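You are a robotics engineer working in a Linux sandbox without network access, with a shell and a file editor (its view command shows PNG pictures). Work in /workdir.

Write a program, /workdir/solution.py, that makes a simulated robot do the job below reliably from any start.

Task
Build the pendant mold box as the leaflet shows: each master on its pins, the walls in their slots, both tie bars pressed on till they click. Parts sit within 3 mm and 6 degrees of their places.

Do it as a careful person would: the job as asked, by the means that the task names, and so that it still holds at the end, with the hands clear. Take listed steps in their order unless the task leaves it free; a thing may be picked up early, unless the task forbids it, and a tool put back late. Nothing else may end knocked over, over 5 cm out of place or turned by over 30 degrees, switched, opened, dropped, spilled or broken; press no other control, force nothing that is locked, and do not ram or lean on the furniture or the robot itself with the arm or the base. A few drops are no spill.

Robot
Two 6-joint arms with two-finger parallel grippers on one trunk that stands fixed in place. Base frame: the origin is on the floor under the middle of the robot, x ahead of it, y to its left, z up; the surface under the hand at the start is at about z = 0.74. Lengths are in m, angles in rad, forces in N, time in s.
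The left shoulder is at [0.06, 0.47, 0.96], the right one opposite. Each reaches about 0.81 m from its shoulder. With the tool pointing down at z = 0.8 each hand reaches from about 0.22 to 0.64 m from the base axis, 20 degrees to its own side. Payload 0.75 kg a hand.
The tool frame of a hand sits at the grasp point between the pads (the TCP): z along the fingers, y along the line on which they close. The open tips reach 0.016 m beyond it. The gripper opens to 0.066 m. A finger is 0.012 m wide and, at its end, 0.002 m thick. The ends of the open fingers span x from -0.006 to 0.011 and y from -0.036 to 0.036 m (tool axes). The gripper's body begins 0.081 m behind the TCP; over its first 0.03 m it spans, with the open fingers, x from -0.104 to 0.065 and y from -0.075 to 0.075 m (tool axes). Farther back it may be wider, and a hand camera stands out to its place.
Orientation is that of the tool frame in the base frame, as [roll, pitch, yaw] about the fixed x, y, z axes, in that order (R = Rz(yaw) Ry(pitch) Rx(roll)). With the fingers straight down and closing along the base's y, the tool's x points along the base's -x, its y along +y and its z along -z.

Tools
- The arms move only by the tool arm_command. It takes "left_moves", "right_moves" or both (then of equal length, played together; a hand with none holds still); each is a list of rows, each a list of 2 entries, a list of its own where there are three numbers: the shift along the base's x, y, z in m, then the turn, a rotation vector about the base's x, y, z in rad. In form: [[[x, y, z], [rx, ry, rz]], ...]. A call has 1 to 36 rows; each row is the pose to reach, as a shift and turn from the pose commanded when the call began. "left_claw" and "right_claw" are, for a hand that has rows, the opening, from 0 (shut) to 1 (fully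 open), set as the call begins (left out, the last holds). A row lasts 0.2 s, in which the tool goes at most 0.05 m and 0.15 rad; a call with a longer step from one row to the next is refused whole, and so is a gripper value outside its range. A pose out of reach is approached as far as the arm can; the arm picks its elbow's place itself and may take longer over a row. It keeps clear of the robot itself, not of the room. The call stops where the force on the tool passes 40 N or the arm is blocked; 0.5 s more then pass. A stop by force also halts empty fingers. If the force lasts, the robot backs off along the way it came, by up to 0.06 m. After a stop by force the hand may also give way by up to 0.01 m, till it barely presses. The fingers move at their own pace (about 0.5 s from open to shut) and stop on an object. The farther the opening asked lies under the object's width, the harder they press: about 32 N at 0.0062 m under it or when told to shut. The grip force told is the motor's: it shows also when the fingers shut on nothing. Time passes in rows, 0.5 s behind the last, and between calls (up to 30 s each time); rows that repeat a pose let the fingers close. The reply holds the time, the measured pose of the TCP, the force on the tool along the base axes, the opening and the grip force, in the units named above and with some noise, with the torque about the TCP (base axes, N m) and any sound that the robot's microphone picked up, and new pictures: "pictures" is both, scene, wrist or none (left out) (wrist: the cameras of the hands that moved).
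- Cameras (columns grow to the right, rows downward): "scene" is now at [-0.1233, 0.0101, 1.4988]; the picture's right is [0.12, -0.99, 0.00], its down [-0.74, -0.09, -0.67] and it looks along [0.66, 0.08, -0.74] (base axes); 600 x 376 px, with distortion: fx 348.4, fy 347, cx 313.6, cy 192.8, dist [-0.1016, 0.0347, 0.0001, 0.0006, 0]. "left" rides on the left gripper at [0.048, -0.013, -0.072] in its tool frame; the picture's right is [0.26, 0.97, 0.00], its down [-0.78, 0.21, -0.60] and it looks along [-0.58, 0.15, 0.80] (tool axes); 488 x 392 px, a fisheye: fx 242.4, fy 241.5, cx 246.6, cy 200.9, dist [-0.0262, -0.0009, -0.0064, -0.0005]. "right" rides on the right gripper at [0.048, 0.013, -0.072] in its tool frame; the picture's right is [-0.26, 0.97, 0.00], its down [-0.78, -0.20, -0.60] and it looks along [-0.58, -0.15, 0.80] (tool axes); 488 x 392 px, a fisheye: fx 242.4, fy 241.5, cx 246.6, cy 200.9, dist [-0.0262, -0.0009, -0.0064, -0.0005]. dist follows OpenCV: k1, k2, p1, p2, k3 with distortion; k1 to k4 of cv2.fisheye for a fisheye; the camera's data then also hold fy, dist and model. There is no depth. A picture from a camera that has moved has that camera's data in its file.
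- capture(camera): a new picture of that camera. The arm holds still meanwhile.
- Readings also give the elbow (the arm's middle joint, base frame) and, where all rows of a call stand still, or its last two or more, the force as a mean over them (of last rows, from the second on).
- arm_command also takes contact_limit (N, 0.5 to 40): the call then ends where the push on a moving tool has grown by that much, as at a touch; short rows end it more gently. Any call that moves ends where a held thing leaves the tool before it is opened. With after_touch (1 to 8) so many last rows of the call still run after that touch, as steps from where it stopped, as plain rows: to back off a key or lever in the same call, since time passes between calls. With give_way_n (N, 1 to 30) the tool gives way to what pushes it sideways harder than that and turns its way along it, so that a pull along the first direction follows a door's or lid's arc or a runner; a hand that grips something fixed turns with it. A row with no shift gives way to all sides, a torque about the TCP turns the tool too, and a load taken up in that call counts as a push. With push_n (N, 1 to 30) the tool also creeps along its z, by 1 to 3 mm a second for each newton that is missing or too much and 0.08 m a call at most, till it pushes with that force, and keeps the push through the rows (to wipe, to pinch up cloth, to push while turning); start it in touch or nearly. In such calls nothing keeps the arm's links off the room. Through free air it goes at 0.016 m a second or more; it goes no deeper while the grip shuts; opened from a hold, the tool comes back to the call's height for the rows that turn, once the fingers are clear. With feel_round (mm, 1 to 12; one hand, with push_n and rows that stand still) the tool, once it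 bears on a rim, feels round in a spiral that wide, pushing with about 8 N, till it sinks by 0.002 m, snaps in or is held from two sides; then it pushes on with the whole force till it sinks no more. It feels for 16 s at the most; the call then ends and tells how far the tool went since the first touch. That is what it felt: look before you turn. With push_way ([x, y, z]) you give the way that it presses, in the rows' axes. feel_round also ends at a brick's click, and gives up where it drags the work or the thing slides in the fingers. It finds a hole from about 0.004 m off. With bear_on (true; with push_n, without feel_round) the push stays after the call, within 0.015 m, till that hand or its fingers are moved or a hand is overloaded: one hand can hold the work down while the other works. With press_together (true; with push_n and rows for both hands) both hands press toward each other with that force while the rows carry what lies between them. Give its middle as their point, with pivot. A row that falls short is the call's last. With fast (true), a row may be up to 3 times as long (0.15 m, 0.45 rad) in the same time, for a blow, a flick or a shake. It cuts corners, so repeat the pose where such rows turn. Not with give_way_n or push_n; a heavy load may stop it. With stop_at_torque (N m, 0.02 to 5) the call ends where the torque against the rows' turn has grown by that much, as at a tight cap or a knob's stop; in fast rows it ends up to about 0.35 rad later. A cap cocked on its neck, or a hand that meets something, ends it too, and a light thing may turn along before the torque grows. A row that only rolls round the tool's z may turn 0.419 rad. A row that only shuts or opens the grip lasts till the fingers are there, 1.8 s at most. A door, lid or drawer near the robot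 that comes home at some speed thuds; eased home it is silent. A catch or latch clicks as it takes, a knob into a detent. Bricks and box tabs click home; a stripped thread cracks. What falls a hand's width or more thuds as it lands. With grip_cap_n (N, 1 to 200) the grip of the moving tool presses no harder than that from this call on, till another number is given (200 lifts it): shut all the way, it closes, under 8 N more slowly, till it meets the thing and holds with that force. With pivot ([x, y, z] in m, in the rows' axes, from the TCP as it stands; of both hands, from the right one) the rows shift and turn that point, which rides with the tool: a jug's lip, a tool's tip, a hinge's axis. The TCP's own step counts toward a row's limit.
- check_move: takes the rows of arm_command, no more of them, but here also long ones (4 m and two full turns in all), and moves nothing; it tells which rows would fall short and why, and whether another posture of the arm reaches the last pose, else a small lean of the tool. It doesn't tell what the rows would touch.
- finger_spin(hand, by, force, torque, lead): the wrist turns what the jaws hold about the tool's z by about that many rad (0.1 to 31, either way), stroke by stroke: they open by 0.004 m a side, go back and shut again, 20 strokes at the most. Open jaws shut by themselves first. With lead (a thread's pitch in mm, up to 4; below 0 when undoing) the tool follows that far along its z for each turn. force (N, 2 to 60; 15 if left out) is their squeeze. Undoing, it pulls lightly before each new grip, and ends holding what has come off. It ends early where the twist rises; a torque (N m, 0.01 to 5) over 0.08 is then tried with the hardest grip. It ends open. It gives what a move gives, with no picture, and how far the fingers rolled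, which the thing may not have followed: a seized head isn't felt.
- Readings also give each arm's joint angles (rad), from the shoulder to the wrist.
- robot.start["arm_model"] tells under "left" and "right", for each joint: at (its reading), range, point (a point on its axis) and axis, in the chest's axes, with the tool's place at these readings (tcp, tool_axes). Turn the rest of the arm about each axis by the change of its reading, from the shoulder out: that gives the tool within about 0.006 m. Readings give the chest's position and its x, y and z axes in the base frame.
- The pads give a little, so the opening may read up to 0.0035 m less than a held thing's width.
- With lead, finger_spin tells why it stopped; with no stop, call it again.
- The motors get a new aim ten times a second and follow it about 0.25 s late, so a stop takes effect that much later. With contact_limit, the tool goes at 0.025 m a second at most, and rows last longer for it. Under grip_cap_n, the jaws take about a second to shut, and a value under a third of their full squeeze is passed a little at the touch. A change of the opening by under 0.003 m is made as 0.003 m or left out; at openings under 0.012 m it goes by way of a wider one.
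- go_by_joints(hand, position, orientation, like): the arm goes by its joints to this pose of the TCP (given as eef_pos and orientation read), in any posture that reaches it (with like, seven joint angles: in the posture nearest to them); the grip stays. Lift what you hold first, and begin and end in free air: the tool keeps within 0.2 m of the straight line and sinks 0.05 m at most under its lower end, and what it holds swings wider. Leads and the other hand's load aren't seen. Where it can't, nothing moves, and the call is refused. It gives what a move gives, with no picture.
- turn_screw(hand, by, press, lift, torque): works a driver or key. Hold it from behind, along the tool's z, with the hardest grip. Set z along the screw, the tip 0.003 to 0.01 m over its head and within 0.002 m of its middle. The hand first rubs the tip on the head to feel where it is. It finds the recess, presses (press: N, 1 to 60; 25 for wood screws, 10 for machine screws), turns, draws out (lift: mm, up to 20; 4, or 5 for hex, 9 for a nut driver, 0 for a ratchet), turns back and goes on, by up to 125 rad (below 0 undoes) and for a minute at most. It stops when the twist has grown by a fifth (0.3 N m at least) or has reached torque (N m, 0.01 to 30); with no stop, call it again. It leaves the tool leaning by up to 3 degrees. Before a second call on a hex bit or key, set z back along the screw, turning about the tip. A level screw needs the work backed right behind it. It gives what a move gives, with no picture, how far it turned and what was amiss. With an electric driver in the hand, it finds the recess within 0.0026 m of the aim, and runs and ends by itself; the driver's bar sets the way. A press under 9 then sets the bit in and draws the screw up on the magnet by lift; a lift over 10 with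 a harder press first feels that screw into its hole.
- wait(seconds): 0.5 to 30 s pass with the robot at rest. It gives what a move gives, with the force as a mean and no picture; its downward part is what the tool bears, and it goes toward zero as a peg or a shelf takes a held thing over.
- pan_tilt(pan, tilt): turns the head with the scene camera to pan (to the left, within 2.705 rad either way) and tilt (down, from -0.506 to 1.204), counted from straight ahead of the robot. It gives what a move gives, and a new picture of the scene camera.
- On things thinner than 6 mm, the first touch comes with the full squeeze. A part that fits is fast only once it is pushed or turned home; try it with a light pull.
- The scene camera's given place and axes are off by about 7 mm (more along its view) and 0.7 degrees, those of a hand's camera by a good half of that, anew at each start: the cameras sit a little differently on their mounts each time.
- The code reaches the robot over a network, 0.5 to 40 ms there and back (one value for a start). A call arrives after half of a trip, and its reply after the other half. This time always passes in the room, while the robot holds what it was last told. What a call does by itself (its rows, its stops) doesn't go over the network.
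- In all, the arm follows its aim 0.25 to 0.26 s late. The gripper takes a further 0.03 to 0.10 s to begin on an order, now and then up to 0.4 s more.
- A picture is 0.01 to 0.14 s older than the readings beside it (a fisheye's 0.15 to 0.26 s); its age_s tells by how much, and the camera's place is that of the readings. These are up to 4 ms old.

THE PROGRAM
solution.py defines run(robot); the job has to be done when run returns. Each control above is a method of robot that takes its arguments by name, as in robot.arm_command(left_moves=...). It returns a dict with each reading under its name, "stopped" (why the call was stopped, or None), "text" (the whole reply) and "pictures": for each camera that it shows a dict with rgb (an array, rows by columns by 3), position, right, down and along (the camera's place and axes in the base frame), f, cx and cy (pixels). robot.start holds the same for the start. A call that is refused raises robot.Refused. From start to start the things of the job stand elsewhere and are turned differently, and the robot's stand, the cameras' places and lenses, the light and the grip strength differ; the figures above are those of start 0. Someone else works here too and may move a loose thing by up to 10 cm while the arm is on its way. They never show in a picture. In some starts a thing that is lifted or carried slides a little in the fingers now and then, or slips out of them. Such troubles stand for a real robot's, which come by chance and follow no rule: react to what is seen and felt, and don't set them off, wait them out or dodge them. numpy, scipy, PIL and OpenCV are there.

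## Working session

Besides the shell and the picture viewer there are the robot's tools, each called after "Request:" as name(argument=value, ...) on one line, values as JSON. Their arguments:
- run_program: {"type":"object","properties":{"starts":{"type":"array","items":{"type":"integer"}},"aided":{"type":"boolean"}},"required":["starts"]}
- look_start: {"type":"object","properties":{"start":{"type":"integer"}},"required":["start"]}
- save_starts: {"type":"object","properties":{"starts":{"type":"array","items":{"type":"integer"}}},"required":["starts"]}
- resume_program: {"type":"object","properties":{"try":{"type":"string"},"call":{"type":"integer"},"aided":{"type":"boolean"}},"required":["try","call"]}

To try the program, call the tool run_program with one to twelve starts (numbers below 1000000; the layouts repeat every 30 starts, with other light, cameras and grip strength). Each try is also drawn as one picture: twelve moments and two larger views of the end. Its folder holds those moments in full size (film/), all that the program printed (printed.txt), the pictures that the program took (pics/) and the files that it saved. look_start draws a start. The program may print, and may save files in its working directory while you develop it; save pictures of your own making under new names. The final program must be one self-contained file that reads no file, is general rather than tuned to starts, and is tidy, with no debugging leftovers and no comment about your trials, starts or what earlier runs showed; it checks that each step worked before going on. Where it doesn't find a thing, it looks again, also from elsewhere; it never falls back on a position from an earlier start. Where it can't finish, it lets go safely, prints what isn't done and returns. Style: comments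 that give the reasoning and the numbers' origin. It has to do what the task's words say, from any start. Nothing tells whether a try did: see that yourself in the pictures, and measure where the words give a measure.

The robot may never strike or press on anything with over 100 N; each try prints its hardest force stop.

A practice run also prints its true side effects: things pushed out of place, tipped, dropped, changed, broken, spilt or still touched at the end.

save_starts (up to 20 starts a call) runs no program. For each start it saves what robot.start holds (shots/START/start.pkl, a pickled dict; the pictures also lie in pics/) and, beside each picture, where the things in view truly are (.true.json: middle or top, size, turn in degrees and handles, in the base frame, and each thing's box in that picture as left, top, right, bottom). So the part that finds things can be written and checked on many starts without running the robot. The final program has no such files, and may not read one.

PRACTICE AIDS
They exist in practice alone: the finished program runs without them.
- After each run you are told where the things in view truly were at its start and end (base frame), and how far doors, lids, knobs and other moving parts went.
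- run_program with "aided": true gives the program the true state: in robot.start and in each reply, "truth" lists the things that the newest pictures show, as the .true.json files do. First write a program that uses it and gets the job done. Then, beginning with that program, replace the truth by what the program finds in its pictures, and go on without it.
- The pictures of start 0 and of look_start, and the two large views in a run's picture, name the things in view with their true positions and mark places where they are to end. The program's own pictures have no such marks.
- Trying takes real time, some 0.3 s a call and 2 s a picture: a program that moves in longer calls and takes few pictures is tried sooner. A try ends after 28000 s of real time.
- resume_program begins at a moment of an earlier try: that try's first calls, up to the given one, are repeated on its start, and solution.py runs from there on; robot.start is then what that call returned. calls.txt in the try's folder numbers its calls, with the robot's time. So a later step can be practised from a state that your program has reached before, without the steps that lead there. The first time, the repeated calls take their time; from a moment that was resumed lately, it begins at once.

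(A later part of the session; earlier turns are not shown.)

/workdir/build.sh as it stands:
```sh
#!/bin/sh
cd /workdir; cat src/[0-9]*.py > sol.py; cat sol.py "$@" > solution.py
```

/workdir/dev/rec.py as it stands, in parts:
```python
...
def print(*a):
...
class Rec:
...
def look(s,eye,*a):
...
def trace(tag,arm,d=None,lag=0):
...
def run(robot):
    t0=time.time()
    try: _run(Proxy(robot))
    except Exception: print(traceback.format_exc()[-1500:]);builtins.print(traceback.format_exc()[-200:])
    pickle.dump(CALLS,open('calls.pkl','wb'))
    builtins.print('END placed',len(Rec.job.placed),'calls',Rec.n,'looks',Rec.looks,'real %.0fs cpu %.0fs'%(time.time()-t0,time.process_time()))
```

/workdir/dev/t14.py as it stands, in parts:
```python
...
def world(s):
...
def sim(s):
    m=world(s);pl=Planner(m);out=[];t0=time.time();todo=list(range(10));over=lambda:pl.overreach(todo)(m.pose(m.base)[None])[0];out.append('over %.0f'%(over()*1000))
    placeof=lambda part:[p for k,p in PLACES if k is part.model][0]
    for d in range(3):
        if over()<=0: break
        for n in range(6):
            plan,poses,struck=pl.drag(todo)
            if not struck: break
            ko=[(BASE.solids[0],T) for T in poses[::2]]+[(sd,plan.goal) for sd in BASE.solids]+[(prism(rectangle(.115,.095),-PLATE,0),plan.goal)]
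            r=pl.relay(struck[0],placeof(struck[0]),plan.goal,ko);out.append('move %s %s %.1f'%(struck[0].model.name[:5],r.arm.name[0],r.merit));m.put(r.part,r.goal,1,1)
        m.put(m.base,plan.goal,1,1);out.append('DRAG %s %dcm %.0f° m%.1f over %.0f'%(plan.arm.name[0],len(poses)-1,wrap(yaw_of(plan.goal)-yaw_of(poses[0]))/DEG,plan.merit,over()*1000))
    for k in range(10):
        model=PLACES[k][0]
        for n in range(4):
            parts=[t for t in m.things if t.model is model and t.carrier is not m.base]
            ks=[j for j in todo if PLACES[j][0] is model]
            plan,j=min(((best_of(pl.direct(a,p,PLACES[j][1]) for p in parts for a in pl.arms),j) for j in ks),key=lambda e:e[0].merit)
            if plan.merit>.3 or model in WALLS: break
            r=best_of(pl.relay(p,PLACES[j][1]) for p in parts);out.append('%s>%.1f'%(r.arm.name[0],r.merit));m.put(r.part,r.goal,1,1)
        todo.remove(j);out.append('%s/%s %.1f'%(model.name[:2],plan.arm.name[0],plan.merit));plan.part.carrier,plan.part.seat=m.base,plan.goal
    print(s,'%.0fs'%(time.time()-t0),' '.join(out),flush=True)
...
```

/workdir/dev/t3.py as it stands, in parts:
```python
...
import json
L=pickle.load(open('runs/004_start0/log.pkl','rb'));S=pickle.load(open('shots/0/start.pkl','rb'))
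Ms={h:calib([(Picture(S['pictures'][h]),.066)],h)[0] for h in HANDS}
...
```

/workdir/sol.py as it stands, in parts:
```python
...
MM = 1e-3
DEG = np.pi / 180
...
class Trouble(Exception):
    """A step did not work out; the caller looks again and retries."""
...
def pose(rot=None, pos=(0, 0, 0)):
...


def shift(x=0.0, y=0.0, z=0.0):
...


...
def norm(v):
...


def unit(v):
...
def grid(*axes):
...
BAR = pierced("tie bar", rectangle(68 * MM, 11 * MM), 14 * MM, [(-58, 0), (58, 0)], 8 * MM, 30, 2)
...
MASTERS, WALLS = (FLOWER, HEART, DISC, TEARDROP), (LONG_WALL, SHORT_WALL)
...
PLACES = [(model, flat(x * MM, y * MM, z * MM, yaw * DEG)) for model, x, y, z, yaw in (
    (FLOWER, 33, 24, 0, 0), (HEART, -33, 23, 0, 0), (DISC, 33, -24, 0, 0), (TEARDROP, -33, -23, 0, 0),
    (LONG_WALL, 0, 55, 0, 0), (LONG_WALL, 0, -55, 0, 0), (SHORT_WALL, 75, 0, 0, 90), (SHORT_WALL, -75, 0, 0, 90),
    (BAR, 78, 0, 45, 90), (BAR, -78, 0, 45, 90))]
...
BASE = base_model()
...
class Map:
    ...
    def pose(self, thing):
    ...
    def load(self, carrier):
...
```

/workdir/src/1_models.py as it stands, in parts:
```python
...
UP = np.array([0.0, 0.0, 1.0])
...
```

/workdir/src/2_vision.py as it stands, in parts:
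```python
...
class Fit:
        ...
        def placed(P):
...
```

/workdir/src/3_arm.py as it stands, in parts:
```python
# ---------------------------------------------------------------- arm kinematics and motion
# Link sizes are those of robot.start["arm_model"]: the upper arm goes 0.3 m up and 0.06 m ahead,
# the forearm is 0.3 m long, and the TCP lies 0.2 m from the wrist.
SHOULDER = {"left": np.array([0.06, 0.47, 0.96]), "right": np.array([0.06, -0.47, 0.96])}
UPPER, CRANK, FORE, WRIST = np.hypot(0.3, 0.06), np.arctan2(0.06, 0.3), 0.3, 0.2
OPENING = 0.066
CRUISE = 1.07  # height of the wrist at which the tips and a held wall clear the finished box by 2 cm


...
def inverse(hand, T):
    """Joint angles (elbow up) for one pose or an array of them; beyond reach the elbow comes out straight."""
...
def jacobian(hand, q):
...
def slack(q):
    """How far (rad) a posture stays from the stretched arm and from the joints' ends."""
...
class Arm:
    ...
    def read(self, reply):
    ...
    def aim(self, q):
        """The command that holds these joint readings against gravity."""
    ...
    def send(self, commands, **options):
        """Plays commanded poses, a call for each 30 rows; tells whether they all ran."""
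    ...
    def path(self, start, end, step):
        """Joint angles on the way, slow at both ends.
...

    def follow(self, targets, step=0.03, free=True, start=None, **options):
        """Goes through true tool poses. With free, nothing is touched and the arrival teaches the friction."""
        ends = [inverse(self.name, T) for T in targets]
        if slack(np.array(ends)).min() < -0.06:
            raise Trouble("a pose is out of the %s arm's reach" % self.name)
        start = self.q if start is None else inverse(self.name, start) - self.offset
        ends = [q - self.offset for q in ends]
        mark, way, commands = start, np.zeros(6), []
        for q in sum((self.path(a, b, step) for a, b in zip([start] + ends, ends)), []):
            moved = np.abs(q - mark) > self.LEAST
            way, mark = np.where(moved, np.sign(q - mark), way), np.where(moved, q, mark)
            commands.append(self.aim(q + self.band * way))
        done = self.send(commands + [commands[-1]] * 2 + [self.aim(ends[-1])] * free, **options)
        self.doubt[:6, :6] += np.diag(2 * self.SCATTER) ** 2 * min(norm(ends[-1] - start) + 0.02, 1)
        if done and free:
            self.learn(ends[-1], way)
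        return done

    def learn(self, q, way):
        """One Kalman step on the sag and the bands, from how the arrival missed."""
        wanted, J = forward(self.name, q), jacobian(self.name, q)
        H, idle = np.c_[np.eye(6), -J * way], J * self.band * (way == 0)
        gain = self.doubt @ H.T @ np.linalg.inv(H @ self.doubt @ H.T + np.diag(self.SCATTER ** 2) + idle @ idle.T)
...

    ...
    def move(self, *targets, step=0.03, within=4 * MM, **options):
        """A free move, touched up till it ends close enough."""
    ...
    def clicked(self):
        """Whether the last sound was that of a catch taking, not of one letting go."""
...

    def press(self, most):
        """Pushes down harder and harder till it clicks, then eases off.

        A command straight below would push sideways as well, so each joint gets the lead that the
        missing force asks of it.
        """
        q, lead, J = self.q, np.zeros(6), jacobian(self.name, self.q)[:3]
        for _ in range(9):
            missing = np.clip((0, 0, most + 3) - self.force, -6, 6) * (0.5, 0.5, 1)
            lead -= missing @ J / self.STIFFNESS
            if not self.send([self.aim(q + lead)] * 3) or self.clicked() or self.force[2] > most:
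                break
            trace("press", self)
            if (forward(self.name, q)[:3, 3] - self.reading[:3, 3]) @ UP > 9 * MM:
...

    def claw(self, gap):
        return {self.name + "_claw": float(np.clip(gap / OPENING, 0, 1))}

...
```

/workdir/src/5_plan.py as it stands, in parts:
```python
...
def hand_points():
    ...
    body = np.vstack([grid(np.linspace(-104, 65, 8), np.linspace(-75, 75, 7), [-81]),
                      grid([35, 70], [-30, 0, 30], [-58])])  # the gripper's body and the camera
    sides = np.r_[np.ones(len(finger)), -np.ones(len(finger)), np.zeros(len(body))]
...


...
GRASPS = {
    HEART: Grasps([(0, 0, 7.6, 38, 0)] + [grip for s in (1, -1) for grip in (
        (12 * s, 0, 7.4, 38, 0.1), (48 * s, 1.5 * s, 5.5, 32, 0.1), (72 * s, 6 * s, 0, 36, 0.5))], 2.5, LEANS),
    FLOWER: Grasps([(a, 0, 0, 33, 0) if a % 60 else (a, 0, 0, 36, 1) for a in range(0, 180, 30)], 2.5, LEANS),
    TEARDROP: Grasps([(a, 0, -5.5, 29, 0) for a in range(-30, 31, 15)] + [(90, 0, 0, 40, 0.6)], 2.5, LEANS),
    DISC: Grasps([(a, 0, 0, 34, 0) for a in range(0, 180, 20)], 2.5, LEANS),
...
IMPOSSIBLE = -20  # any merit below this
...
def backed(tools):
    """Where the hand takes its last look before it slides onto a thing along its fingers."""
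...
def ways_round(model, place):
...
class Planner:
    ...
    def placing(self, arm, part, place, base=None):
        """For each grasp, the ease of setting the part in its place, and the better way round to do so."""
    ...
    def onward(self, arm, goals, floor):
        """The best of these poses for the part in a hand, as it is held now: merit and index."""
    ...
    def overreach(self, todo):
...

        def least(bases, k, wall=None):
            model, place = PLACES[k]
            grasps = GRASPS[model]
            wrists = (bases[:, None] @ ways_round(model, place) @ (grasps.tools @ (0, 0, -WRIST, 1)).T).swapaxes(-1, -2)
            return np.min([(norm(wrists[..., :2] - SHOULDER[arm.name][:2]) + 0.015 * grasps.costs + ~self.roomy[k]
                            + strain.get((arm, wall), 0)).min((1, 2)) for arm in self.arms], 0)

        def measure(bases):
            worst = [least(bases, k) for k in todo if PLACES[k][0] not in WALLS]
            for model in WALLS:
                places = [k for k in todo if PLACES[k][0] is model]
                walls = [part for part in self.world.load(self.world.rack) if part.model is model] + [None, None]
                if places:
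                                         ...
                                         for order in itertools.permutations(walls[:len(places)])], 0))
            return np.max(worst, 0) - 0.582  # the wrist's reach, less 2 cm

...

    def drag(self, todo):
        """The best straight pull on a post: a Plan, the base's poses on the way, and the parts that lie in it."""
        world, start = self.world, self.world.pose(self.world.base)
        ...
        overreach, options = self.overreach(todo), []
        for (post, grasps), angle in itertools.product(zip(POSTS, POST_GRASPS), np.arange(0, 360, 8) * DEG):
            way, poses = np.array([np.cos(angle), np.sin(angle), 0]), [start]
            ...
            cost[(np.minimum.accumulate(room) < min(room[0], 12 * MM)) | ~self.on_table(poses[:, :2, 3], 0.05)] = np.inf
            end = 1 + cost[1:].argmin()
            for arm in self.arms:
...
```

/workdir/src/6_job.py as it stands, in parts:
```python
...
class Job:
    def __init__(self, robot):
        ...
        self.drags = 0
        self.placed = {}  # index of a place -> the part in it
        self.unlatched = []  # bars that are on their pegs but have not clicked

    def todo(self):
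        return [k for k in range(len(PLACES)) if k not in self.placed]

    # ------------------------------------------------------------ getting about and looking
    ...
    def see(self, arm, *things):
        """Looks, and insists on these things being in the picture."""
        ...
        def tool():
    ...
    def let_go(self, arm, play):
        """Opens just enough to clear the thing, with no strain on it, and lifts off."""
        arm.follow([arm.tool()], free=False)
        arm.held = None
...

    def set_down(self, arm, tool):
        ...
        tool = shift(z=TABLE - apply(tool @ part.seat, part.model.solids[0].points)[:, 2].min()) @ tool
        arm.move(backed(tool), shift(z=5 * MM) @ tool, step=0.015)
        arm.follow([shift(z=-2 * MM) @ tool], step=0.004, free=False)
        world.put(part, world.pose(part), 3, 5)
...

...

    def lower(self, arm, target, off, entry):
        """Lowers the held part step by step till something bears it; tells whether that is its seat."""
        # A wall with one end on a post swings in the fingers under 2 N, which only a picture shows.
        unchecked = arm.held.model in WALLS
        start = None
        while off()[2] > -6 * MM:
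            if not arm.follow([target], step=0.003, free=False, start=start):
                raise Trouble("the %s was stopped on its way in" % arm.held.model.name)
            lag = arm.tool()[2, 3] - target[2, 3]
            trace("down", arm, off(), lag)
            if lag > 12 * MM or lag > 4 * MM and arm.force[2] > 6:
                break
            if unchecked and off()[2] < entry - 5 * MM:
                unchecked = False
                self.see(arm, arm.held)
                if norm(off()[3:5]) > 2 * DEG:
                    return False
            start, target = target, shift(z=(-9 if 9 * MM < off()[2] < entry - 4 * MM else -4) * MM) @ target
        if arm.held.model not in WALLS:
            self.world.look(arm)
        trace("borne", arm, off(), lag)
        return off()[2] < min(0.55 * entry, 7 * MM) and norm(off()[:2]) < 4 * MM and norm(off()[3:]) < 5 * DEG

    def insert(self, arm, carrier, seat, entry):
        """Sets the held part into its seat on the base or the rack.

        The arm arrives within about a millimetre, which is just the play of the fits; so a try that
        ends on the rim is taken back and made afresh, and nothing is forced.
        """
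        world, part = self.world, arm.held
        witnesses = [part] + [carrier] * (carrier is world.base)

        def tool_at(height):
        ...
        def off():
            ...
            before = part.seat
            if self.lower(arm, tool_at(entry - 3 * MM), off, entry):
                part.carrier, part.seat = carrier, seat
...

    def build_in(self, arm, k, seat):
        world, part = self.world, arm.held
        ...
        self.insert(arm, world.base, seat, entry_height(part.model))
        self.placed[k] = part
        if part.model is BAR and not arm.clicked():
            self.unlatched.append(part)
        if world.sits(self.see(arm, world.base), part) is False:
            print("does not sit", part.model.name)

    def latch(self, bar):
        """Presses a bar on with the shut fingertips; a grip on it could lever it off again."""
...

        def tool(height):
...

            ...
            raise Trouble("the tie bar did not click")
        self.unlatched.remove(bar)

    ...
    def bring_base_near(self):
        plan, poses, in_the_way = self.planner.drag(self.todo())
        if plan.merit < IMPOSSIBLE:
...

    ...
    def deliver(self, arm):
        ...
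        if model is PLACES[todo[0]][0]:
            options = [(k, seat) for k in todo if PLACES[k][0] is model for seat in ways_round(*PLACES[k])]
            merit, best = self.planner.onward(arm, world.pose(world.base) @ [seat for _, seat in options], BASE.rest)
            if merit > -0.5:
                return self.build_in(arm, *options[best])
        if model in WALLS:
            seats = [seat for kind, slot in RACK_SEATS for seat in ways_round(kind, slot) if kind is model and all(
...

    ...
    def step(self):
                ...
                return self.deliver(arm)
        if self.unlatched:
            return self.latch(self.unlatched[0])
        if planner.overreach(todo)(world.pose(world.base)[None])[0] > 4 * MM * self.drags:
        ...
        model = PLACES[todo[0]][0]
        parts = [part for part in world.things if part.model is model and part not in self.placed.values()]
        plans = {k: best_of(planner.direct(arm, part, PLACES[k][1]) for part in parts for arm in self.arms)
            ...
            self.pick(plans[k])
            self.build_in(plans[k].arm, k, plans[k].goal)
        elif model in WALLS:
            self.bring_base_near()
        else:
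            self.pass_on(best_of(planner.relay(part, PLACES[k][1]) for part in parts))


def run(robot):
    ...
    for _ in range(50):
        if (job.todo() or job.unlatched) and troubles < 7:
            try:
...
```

```bash
cd /workdir; python - <<'E'
import pickle
am=pickle.load(open('shots/0/start.pkl','rb'))['arm_model']['left'];print([ (k,type(v)) for k,v in am.items()] if isinstance(am,dict) else am)
s=open('src/3_arm.py').read()
a=s.index("    def follow(");b=s.index("    def learn(")
s=s[:a]+'''    def lead(self, q, force):
        """How far each joint's command has to lie ahead for the tool to push with this force, and not aside."""
        return force @ jacobian(self.name, q)[:3] / self.STIFFNESS

    def follow(self, targets, step=0.03, force=None, **options):
        """Goes through true tool poses, pushing with a force; with none it is free, and the arrival teaches the friction."""
        ends = [inverse(self.name, T) - self.offset for T in targets]
        if slack(np.array(ends)).min() < -0.15:
            raise Trouble("a pose is out of the %s arm's reach" % self.name)
        mark, way, commands = self.q, np.zeros(6), []
        for q in sum((self.path(a, b, step) for a, b in zip([self.q] + ends, ends)), []):
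            moved = np.abs(q - mark) > self.LEAST
            way, mark = np.where(moved, np.sign(q - mark), way), np.where(moved, q, mark)
            commands.append(self.aim(q + self.band * way + (0 if force is None else self.lead(q, force))))
        self.doubt[:6, :6] += np.diag(2 * self.SCATTER) ** 2 * min(norm(ends[-1] - self.q) + 0.02, 1)
        done = self.send(commands + [commands[-1]] * 2 + [self.aim(ends[-1])] * (force is None), **options)
        if done and force is None:
            self.learn(ends[-1], way)
        return done

'''+s[b:]
a=s.index("    def press(");b=s.index("    def claw(")
s=s[:a]+'''    def press(self, most):
        """Pushes down harder and harder, and straight by the force readings, till it clicks; then eases off."""
        q, start, force = self.q, self.reading[2, 3], np.zeros(3)
        for _ in range(9):
            force -= np.clip((0, 0, most + 3) - self.force, -6, 6) * (0.5, 0.5, 1)
            if not self.send([self.aim(q + self.lead(q, force))] * 3) or self.clicked() or self.force[2] > most:
                break
            trace("press", self)
            if start - self.reading[2, 3] > 9 * MM:
                break  # the tips have slid off
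        self.send([self.aim(self.q)] * 2)

'''+s[b:]
s=s.replace("OPENING = 0.066\n","OPENING = 0.066\nTOUCH = np.zeros(3)  # as a force: a move that may meet something\n")
open('src/3_arm.py','w').write(s)

s=open('src/6_job.py').read()
s=s.replace("free=False","force=TOUCH")
s=s.replace("""        arm.follow(list(poses[::-2][::-1] @ grasp), step=0.012, force=TOUCH)
""","""        pull = 10 * unit((poses[-1] @ grasp - arm.tool())[:3, 3])  # the base slides under about 11 N
        arm.follow(list(poses[::-2][::-1] @ grasp), step=0.012, force=pull)
""")
a=s.index("    def lower(");b=s.index("    def insert(")
s=s[:a]+'''    def lower(self, arm, target, off, entry):
        """Lowers the held part step by step till something bears it; tells whether that is its seat.

        Each step aims only a little under where the hand has got to, and what it falls short by is
        made up by force. A command far below would tilt the hand and push the part aside.
        """
        model, push, entered = arm.held.model, 0, False
        while off()[2] > -6 * MM and push < 10:
            height = off()[2]
            step = 8 * MM if 9 * MM < height < entry - 4 * MM else np.clip(height - entry + 3 * MM, 3 * MM, 6 * MM)
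            if not arm.follow([shift(z=height - step) @ target], step=0.003, force=-push * UP):
                raise Trouble("the %s was stopped on its way in" % model.name)
            sunk = height - off()[2]
            trace("down", arm, off(), push * MM)
            if sunk < 0.8 * MM and arm.force[2] > 5:
                break
            push = max(push + min((step - sunk) / MM, 3) - 0.7, 0)
            if not entered and off()[2] < entry - 4 * MM:
                # From here on the fit guides the part. A wall with one end on a post, though, swings in
                # the fingers under 2 N, which only a picture shows.
                entered = True
                if model in WALLS:
                    self.see(arm, arm.held)
                    if norm(off()[3:5]) > 2 * DEG:
                        return False
                target = shift(*(arm.tool() - target)[:2, 3]) @ target
        if model not in WALLS:
            self.world.look(arm)
        trace("borne", arm, off(), push * MM)
        return off()[2] < min(0.55 * entry, 7 * MM) and norm(off()[:2]) < 4 * MM and norm(off()[3:]) < 5 * DEG

'''+s[b:]
s=s.replace("self.lower(arm, tool_at(entry - 3 * MM), off, entry)","self.lower(arm, tool_at(0), off, entry)")
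# placed is read off the base's load
s=s.replace("""        self.placed = {}  # index of a place -> the part in it
        self.unlatched = []  # bars that are on their pegs but have not clicked

    def todo(self):
        return [k for k in range(len(PLACES)) if k not in self.placed]
""","""        self.latched = set()  # bars that have clicked

    def todo(self):
        \"\"\"The places that are still empty.\"\"\"
        return [k for k, (_, place) in enumerate(PLACES)
                if all(norm((part.seat - place)[:3, 3]) > MM for part in self.world.load(self.world.base))]

    def unlatched(self):
        return [part for part in self.world.load(self.world.base) if part.model is BAR and part not in self.latched]
""")
s=s.replace("def build_in(self, arm, k, seat)","def build_in(self, arm, seat)")
s=s.replace("""        self.placed[k] = part
        if part.model is BAR and not arm.clicked():
            self.unlatched.append(part)
""","""        if arm.clicked():
            self.latched.add(part)
""")
s=s.replace("self.unlatched.remove(bar)","self.latched.add(bar)")
s=s.replace("""            options = [(k, seat) for k in todo if PLACES[k][0] is model for seat in ways_round(*PLACES[k])]
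            merit, best = self.planner.onward(arm, world.pose(world.base) @ [seat for _, seat in options], BASE.rest)
            if merit > -0.5:
                return self.build_in(arm, *options[best])
""","""            seats = [seat for k in todo if PLACES[k][0] is model for seat in ways_round(*PLACES[k])]
            merit, best = self.planner.onward(arm, world.pose(world.base) @ seats, BASE.rest)
            if merit > -0.5:
                return self.build_in(arm, seats[best])
""")
s=s.replace("""        if self.unlatched:
            return self.latch(self.unlatched[0])""","""        if self.unlatched():
            return self.latch(self.unlatched()[0])""")
s=s.replace("part not in self.placed.values()","part.carrier is not world.base")
s=s.replace("self.build_in(plans[k].arm, k, plans[k].goal)","self.build_in(plans[k].arm, plans[k].goal)")
s=s.replace("job.todo() or job.unlatched)","job.todo() or job.unlatched())")
s=s.replace("""        elif model in WALLS:
            self.bring_base_near()
""","""        elif model in WALLS or all(planner.placing(arm, parts[0], PLACES[k][1])[0].max() < IMPOSSIBLE for arm in self.arms):
            self.bring_base_near()
""")
s=s.replace("""        arm.move(backed(tool), shift(z=5 * MM) @ tool, step=0.015)
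""","""        arm.failures.append(tool)
        arm.move(backed(tool), shift(z=5 * MM) @ tool, step=0.015)
        arm.failures.pop()
""")
s=s.replace("self.planner.drag(self.todo())","self.planner.drag(self.todo(), 2 + self.drags)")
open('src/6_job.py','w').write(s)

s=open('src/5_plan.py').read()
a=s.index("        def least(bases");b=s.index("        def measure(")
s=s[:a]+'''        def least(bases, k, wall=None):
            model, place = PLACES[k]
            grasps, result = GRASPS[model], np.ones(len(bases))
            for arm in self.arms:
                extra = 0.015 * grasps.costs + ~self.roomy[k] + strain.get((arm, wall), 0)
                tools = bases[:, None] @ (ways_round(model, place)[:, None] @ grasps.tools)[extra < 0.1]
                stretch = norm(tools[..., :2, 3] - WRIST * tools[..., :2, 2] - SHOULDER[arm.name][:2])
                over = np.maximum(stretch - 0.582, 0.1 * (0.2 - slack(inverse(arm.name, tools))))  # 2 cm short of straight
                result = np.minimum(result, (over + extra[extra < 0.1]).min(1, initial=1))
            return result

'''+s[b:]
s=s.replace("return np.max(worst, 0) - 0.582  # the wrist's reach, less 2 cm","return np.max(worst, 0)")
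s=s.replace("def drag(self, todo):","def drag(self, todo, least):")
s=s.replace("The best straight pull on a post: a Plan","The best straight pull on a post, of `least` cm or more: a Plan")
s=s.replace("end = 1 + cost[1:].argmin()","end = least + cost[least:].argmin()")
s=s.replace("np.arange(0, 360, 8) * DEG","np.arange(0, 360, 10) * DEG")
s=s.replace("""                      grid([35, 70], [-30, 0, 30], [-58])])  # the gripper's body and the camera""","""                      grid([35, 70], [-30, 0, 30], [-58]), grid([-80, 90], [-50, 0, 50], [-130])])  # with the camera""")
open('src/5_plan.py','w').write(s)
s=open('dev/t14.py').read()
s=s.replace("pl.drag(todo)","pl.drag(todo,2+d)").replace("if over()<=0: break","if over()<=.004*d: break")
open('dev/t14.py','w').write(s)
s=open('dev/rec.py').read()
s=s.replace("len(Rec.job.placed)","10-len(Rec.job.todo()),'latched',len(Rec.job.latched)")
open('dev/rec.py','w').write(s)
E
./build.sh dev/rec.py; (python dev/t14.py $(seq 0 14) > /tmp/a.txt 2>&1 & python dev/t14.py $(seq 15 29) > /tmp/b.txt 2>&1; wait); cat /tmp/a.txt /tmp/b.txt | sed -E 's/ [a-z]{2}\/[lr] [34]\.[0-9]//g; s/ r>[89]\.[0-9]//g' | cut -c1-200
```

```text
[('at', <class 'list'>), ('range', <class 'list'>), ('point', <class 'list'>), ('axis', <class 'list'>), ('slides', <class 'list'>), ('tcp', <class 'list'>), ('tool_axes', <class 'list'>)]
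0 17s over 17 DRAG l 4cm -4° m1.5 over -28 he/l 2.7 di/l 2.8 ti/r 1.8
1 22s over 70 move disc  l 9.9 move teard l 10.0 DRAG l 7cm 16° m1.0 over -20 ti/l 1.2 ti/r 2.0
2 16s over 116 move teard l 8.8 DRAG l 20cm 19° m-0.1 over -11 di/r 2.8
3 15s over 123 move heart r 9.6 DRAG r 20cm -48° m-0.8 over -1 te/r 2.2
4 18s over 78 move tie b l 9.4 DRAG l 11cm -4° m1.0 over -29 r>7.2
5 26s over 102 DRAG l 13cm -32° m-0.5 over -7
6 20s over 23 DRAG l 4cm 7° m1.4 over -27
7 17s over 48 move heart l 9.8 DRAG l 7cm 1° m1.4 over -27 ti/l 1.2 l>5.8
8 23s over 91 move tie b l 9.1 DRAG l 8cm -12° m0.5 over -5 ti/l 2.9
9 15s over -40
10 20s over 42 DRAG r 6cm -16° m0.3 over 2 fl/r 2.9 lo/r 2.7 r>7.9 ti/l 2.9
11 15s over 14 DRAG l 2cm -5° m1.3 over -8
12 13s over -39 fl/r 2.0 di/r 2.9 te/l 2.5
13 27s over 56 move disc  l 10.0 DRAG l 7cm 17° m1.1 over -29
14 14s over 19 DRAG l 4cm -6° m1.5 over -30 ti/l 2.2
15 14s over 53 DRAG l 6cm -12° m1.2 over -25 ti/l 1.5 ti/r 2.1
16 9s over -48 l>7.4
17 13s over 102 DRAG l 9cm -22° m0.1 over 0 fl/r 2.8 he/r 1.7 di/r 2.8
18 7s over -7 te/r 0.9 lo/r 2.9 sh/r 2.1 ti/r 2.1
19 11s over 27 DRAG l 7cm -1° m0.0 over 3 sh/r 1.8
20 19s over 121 move flowe r 9.8 move disc  l 9.8 DRAG l 14cm 33° m0.4 over -31 he/r 2.8 te/r 0.7 ti/r 2.3
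21 19s over -44 fl/l 2.4
22 13s over 42 DRAG l 8cm -15° m1.1 over -29 ti/l 2.2 ti/r 2.2
23 15s over 19 DRAG l 2cm 4° m1.2 over -6 ti/l 2.8 ti/r 2.3
24 14s over -7 di/l 2.5 r>7.9
25 20s over 75 DRAG l 6cm -9° m-0.3 over 1
26 24s over -3 di/r 2.7
27 15s over 3 DRAG l 3cm 0° m1.6 over -26 di/r 2.8 ti/r 2.7 ti/l 2.5
28 13s over 27 DRAG l 4cm 9° m0.7 over -6 te/l 2.6 ti/l 2.6
29 20s over -13 di/l 0.9
```

```bash
cd /workdir && ls && wc -l src/*.py && cat build.sh
```

```text
build.sh
dev
lay.py
pics
runs
shots
sol.py
solution.py
src
start0
v
  119 src/0_head.py
  124 src/1_models.py
  154 src/1b_parts.py
  250 src/2_vision.py
  221 src/3_arm.py
  237 src/4_map.py
  326 src/5_plan.py
  350 src/6_job.py
 1781 total
#!/bin/sh
cd /workdir; cat src/[0-9]*.py > sol.py; cat sol.py "$@" > solution.py
```

```bash
cd /workdir && cat src/6_job.py
```

```text
# ---------------------------------------------------------------- the job

# Wrist views of the table for the left hand, mirrored for the right: x, y, z, heading and pitch in degrees.
# The first two take in all that the hands reach; the others look past the fingers and behind things.
LOOKOUTS = ((0.29, 0.17, 0.98, 0, 0), (0.46, 0.19, 0.98, 0, -10), (0.36, 0.06, 0.96, -40, 0),
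            (0.5, 0.3, 0.97, 15, -10), (0.24, 0.33, 0.98, -50, 0), (0.24, 0.05, 0.98, -60, 0))
EMPTY = 0.7 * MM  # shut on nothing the fingers read 0, on a wall at least 1.5 mm


def entry_height(model):
    """How far above its place a part first meets the pins, posts or pegs."""
    return PIN_TOP if model in MASTERS else POST_TOP if model in WALLS else PEG_TOP - 45 * MM


class Job:
    def __init__(self, robot):
        self.robot, self.world, self.planner = robot, Map(robot), None
        self.arms = (self.world.left, self.world.right)
        self.drags = 0
        self.latched = set()  # bars that have clicked

    def todo(self):
        """The places that are still empty."""
        return [k for k, (_, place) in enumerate(PLACES)
                if all(norm((part.seat - place)[:3, 3]) > MM for part in self.world.load(self.world.base))]

    def unlatched(self):
        return [part for part in self.world.load(self.world.base) if part.model is BAR and part not in self.latched]

    # ------------------------------------------------------------ getting about and looking

    def park(self, arm):
        """Out of the other hand's way and of the head's view."""
        target = hand_pose(0.3, np.sign(SHOULDER[arm.name][1]) * 0.44, 1.04, 0)
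        if arm.miss(target) > 0.04:
            arm.move(*self.route(arm, target), within=0.03)

    def route(self, arm, target):
        return self.planner.route(arm, target) if self.planner else [target]

    def travel(self, arm, target, **options):
        self.park(self.arms[arm is self.world.left])
        arm.move(*self.route(arm, target), **options)

    def survey(self):
        """Looks over the table till every thing has been found."""
        world = self.world
        if any(thing.model.hue is None for thing in world.missing()):
            for arm in self.arms:
                self.park(arm)
            for pan in (0, 0.25, -0.25):
                self.robot.pan_tilt(pan=pan, tilt=0.87)
                world.look(world.head, 0)
                if all(thing.model.hue is not None for thing in world.missing()):
                    break
        for first in range(0, len(LOOKOUTS), 2):
            for arm, side in zip(self.arms, (1, -1)):
                for x, y, z, heading, pitch in LOOKOUTS[first:first + 2]:
                    if not world.missing() and (first or self.planner):
                        return
                    self.travel(arm, hand_pose(x, side * y, z, side * heading * DEG, pitch * DEG), within=0.03,
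                                **({} if arm.held else arm.claw(OPENING)))
                    world.look(arm, 0.45)

    def see(self, arm, *things):
        """Looks, and insists on these things being in the picture."""
        view = self.world.look(arm)
        for thing in things:
            if thing not in view.seen:
                raise Trouble("the %s was not where it was expected" % thing.model.name)
        return view

    # ------------------------------------------------------------ taking and setting down

    def grasp(self, plan, play=PLAY):
        """Comes down on a thing by sight and shuts the fingers on it."""
        world, arm, part = self.world, plan.arm, plan.part
        planned, whole = world.pose(part), part.carrier or part

        def tool():
            moved = change(planned, world.pose(part))
            if not whole.known or norm(moved[:3]) > 15 * MM or norm(moved[3:]) > 12 * DEG:
                raise Trouble("the %s has been moved" % part.model.name)
            return world.pose(part) @ plan.grasp

        self.travel(arm, arm.above(backed(tool())), **arm.claw(plan.width + 2 * play))
        world.look(arm)
        above = backed(tool())
        arm.failures.append(tool())
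        arm.move(above, step=0.02, within=3 * MM)
        self.see(arm, whole)
        arm.move(tool(), step=0.012, within=2 * MM)
        # The pads square the thing up between them; the rest of the hand's miss stays in the grip.
        seat = from_vector(to_vector(inv(arm.tool()) @ tool()) * (1, 0, 1, 0, 1, 0)) @ inv(plan.grasp)
        arm.grip(0)
        if abs(arm.gap + 1.5 * MM - plan.width) > 4 * MM or arm.gap < EMPTY:
            arm.grip(plan.width + 2 * play)
            raise Trouble("the fingers missed the %s" % part.model.name)
        arm.failures.pop()
        return seat

    def pick(self, plan):
        arm, part = plan.arm, plan.part
        part.seat = self.grasp(plan)
        # Out of a slot it has to go straight up; off the table it goes back the way the hand came.
        way = [] if part.carrier else [backed(arm.tool())]
        arm.held, part.carrier = part, arm
        arm.leeway = spread(2, [2, 5, 1]) if part.model in MASTERS else spread([1.5, 1.2, 1], [1, 1.5, 0.2])
        arm.move(*way, arm.above(way[0] if way else arm.tool()), step=0.015, within=0.02)
        self.see(arm, part)

    def let_go(self, arm, play):
        """Opens just enough to clear the thing, with no strain on it, and lifts off."""
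        arm.follow([arm.tool()], force=TOUCH)
        arm.held = None
        arm.grip(arm.gap + 2 * MM + play)
        arm.move(backed(arm.tool()), step=0.012, within=0.02)

    def set_down(self, arm, tool):
        """Puts the held part on the table, with the hand at about this pose."""
        world, part = self.world, arm.held
        self.travel(arm, arm.above(backed(tool)))
        world.look(arm)
        tool = shift(z=TABLE - apply(tool @ part.seat, part.model.solids[0].points)[:, 2].min()) @ tool
        arm.failures.append(tool)
        arm.move(backed(tool), shift(z=5 * MM) @ tool, step=0.015)
        arm.failures.pop()
        arm.follow([shift(z=-2 * MM) @ tool], step=0.004, force=TOUCH)
        world.put(part, world.pose(part), 3, 5)
        world.anchor(arm, part)
        self.let_go(arm, 2 * PLAY)
        self.see(arm, part)

    def drag(self, plan, poses):
        """Pulls the base along by a post."""
        world, arm = self.world, plan.arm
        self.grasp(plan, 12 * MM)
        grasp = inv(poses[0]) @ arm.tool()
        pull = 10 * unit((poses[-1] @ grasp - arm.tool())[:3, 3])  # the base slides under about 11 N
        arm.follow(list(poses[::-2][::-1] @ grasp), step=0.012, force=pull)
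        world.put(world.base, arm.tool() @ inv(plan.grasp), 8, 7)
        world.anchor(arm, world.base)
        self.let_go(arm, 20 * MM)
        arm.move(arm.above(arm.tool()), within=0.02)
        self.see(arm, world.base)

    # ------------------------------------------------------------ putting parts in

    def lower(self, arm, target, off, entry):
        """Lowers the held part step by step till something bears it; tells whether that is its seat.

        Each step aims only a little under where the hand has got to, and what it falls short by is
        made up by force. A command far below would tilt the hand and push the part aside.
        """
        model, push, entered = arm.held.model, 0, False
        while off()[2] > -6 * MM and push < 10:
            height = off()[2]
            step = 8 * MM if 9 * MM < height < entry - 4 * MM else np.clip(height - entry + 3 * MM, 3 * MM, 6 * MM)
            if not arm.follow([shift(z=height - step) @ target], step=0.003, force=-push * UP):
                raise Trouble("the %s was stopped on its way in" % model.name)
            sunk = height - off()[2]
            trace("down", arm, off(), push * MM)
            if sunk < 0.8 * MM and arm.force[2] > 5:
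                break
            push = max(push + min((step - sunk) / MM, 3) - 0.7, 0)
            if not entered and off()[2] < entry - 4 * MM:
                # From here on the fit guides the part. A wall with one end on a post, though, swings in
                # the fingers under 2 N, which only a picture shows.
                entered = True
                if model in WALLS:
                    self.see(arm, arm.held)
                    if norm(off()[3:5]) > 2 * DEG:
                        return False
                target = shift(*(arm.tool() - target)[:2, 3]) @ target
        if model not in WALLS:
            self.world.look(arm)
        trace("borne", arm, off(), push * MM)
        return off()[2] < min(0.55 * entry, 7 * MM) and norm(off()[:2]) < 4 * MM and norm(off()[3:]) < 5 * DEG

    def insert(self, arm, carrier, seat, entry):
        """Sets the held part into its seat on the base or the rack.

        The arm arrives within about a millimetre, which is just the play of the fits; so a try that
        ends on the rim is taken back and made afresh, and nothing is forced.
        """
        world, part = self.world, arm.held
        witnesses = [part] + [carrier] * (carrier is world.base)

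        def tool_at(height):
            return shift(*aside, height) @ world.pose(carrier) @ seat @ inv(part.seat)

        def off():
            return change(world.pose(carrier) @ seat, world.pose(part))

        def hover(lift):
            if norm(change(planned, world.pose(carrier))[:3]) > 15 * MM:
                raise Trouble("the %s has been moved" % carrier.model.name)
            arm.move(tool_at(entry + lift), step=0.015, within=0.4 * lift)
            self.see(arm, *witnesses)
            return arm.miss(tool_at(entry + lift)) < 2 * MM

        planned, aside = world.pose(carrier), np.zeros(2)
        self.travel(arm, arm.above(tool_at(0)))
        self.see(arm, *witnesses)
        hover(12 * MM)
        for attempt in range(8):
            any(hover(4 * MM) for _ in range(3))
            trace("hover", arm, off(), 0)
            before = part.seat
            if self.lower(arm, tool_at(0), off, entry):
                part.carrier, part.seat = carrier, seat
                return self.let_go(arm, PLAY)
            arm.follow([shift(z=entry + 8 * MM - off()[2]) @ arm.tool()], step=0.006, force=TOUCH)
            self.see(arm, *witnesses)
            # An end that was pushed up has met something, so the next try shuns that end. With no such hint
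            # and after repeated misses, the aim goes round by the golden angle, in case the sight is biased.
            lean = (arm.tool() @ part.seat - arm.tool() @ before)[:2, 2]
            if part.model not in MASTERS and norm(lean) > 1 * DEG:
                aside = np.clip(aside + 0.8 * MM * unit(lean), -2 * MM, 2 * MM)
            elif attempt:
                aside = 1.2 * MM * np.array([np.cos(2.4 * attempt), np.sin(2.4 * attempt)])
        arm.failures.append(tool_at(0))
        raise Trouble("the %s did not go in" % part.model.name)

    def build_in(self, arm, seat):
        world, part = self.world, arm.held
        arm.sounds.clear()
        self.insert(arm, world.base, seat, entry_height(part.model))
        if arm.clicked():
            self.latched.add(part)
        if world.sits(self.see(arm, world.base), part) is False:
            print("does not sit", part.model.name)

    def latch(self, bar):
        """Presses a bar on with the shut fingertips; a grip on it could lever it off again."""
        world = self.world
        plan = max((self.planner.pressing(arm, bar) for arm in self.arms),
                   key=lambda plan: plan.merit - 3 * norm(plan.arm.tool()[:3, 3] - world.pose(bar)[:3, 3]))
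        arm = plan.arm
        if plan.merit < IMPOSSIBLE:
            raise Trouble("no hand reaches the tie bar to press it")

        def tool(height):
            return shift(z=height) @ world.pose(bar) @ plan.grasp

        self.travel(arm, arm.above(tool(0)), **arm.claw(0))
        self.see(arm, world.base)
        arm.move(tool(10 * MM), step=0.015, within=3 * MM)
        self.see(arm, world.base)
        arm.follow([tool(-3 * MM)], step=0.004, force=TOUCH)
        arm.sounds.clear()
        arm.press(30)
        arm.move(tool(20 * MM), step=0.012, within=0.02)
        if not arm.clicked():
            arm.failures.append(tool(8 * MM))
            raise Trouble("the tie bar did not click")
        self.latched.add(bar)

    # ------------------------------------------------------------ deciding what comes next

    def bring_base_near(self):
        plan, poses, in_the_way = self.planner.drag(self.todo(), 2 + self.drags)
        if plan.merit < IMPOSSIBLE:
            raise Trouble("there is no room to pull the base within reach")
        if not in_the_way:
            self.drags += 1
            return self.drag(plan, poses)
        part, margin = in_the_way[0], prism(rectangle(0.115, 0.095), -PLATE, 0)
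        keep_out = [(BASE.solids[0], T) for T in poses[::2]] + [(solid, plan.goal) for solid in BASE.solids + [margin]]
        self.pass_on(self.planner.relay(part, next(T for model, T in PLACES if model is part.model), plan.goal, keep_out))

    def pass_on(self, plan):
        if plan.merit < IMPOSSIBLE:
            raise Trouble("no hand can take the %s" % plan.part.model.name)
        self.pick(plan)
        self.set_down(plan.arm, plan.goal @ plan.grasp)

    def deliver(self, arm):
        """Goes on with a part that is still in the hand after a setback: to its place, or back for a new grip."""
        world, model, todo = self.world, arm.held.model, self.todo()
        if model is PLACES[todo[0]][0]:
            seats = [seat for k in todo if PLACES[k][0] is model for seat in ways_round(*PLACES[k])]
            merit, best = self.planner.onward(arm, world.pose(world.base) @ seats, BASE.rest)
            if merit > -0.5:
                return self.build_in(arm, seats[best])
        if model in WALLS:
            seats = [seat for kind, slot in RACK_SEATS for seat in ways_round(kind, slot) if kind is model and all(
                norm(slot[:3, 3] - other.seat[:3, 3]) > 0.01 for other in world.load(world.rack))]
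            _, best = self.planner.onward(arm, world.pose(world.rack) @ seats, TABLE + RACK.height)
            return self.insert(arm, world.rack, seats[best], RACK.height - seats[best][2, 3])
        spots = self.planner.spots(model, Space(world.solids()))
        self.set_down(arm, spots[self.planner.onward(arm, spots, TABLE)[1]] @ inv(arm.held.seat))

    def recover(self):
        """After a setback: finds out what the hands hold, and lifts them clear."""
        for arm in self.arms:
            lost = arm.held is not None and arm.gap < EMPTY
            if lost:
                arm.held.known, arm.held.carrier, arm.held = False, None, None
                self.robot.wait(seconds=2)  # till it has come to rest
            if arm.tool()[2, 3] < raised(arm.tool())[2, 3] - 0.01:
                arm.follow([arm.above(arm.tool())], step=0.012)
            if lost:
                arm.grip(OPENING)
                self.world.look(arm)

    def step(self):
        world, planner, todo = self.world, self.planner, self.todo()
        if world.missing():
            self.survey()
        if world.missing():
            raise Trouble("the %s was not found" % world.missing()[0].model.name)
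        for arm in self.arms:
            if arm.held:
                return self.deliver(arm)
        if self.unlatched():
            return self.latch(self.unlatched()[0])
        if planner.overreach(todo)(world.pose(world.base)[None])[0] > 4 * MM * self.drags:
            return self.bring_base_near()
        model = PLACES[todo[0]][0]
        parts = [part for part in world.things if part.model is model and part.carrier is not world.base]
        plans = {k: best_of(planner.direct(arm, part, PLACES[k][1]) for part in parts for arm in self.arms)
                 for k in todo if PLACES[k][0] is model}
        # Of two like places, the harder wall goes first, while there is a choice; of the bars, the easier.
        k = (min if model in WALLS else max)(plans, key=lambda k: plans[k].merit)
        if plans[k].merit > (IMPOSSIBLE if model in WALLS else 1.5):
            self.pick(plans[k])
            self.build_in(plans[k].arm, plans[k].goal)
        elif model in WALLS or all(planner.placing(arm, parts[0], PLACES[k][1])[0].max() < IMPOSSIBLE for arm in self.arms):
            self.bring_base_near()
        else:
            self.pass_on(best_of(planner.relay(part, PLACES[k][1]) for part in parts))


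def run(robot):
    job = Job(robot)
    job.survey()
    job.planner = Planner(job.world)
    troubles, shaken = 0, False
    for _ in range(50):
        if (job.todo() or job.unlatched()) and troubles < 7:
            try:
                if shaken:
                    job.recover()
                shaken = False
                job.step()
            except Trouble:
                troubles, shaken = troubles + 1, True
    for arm in job.arms:
        job.park(arm)
```

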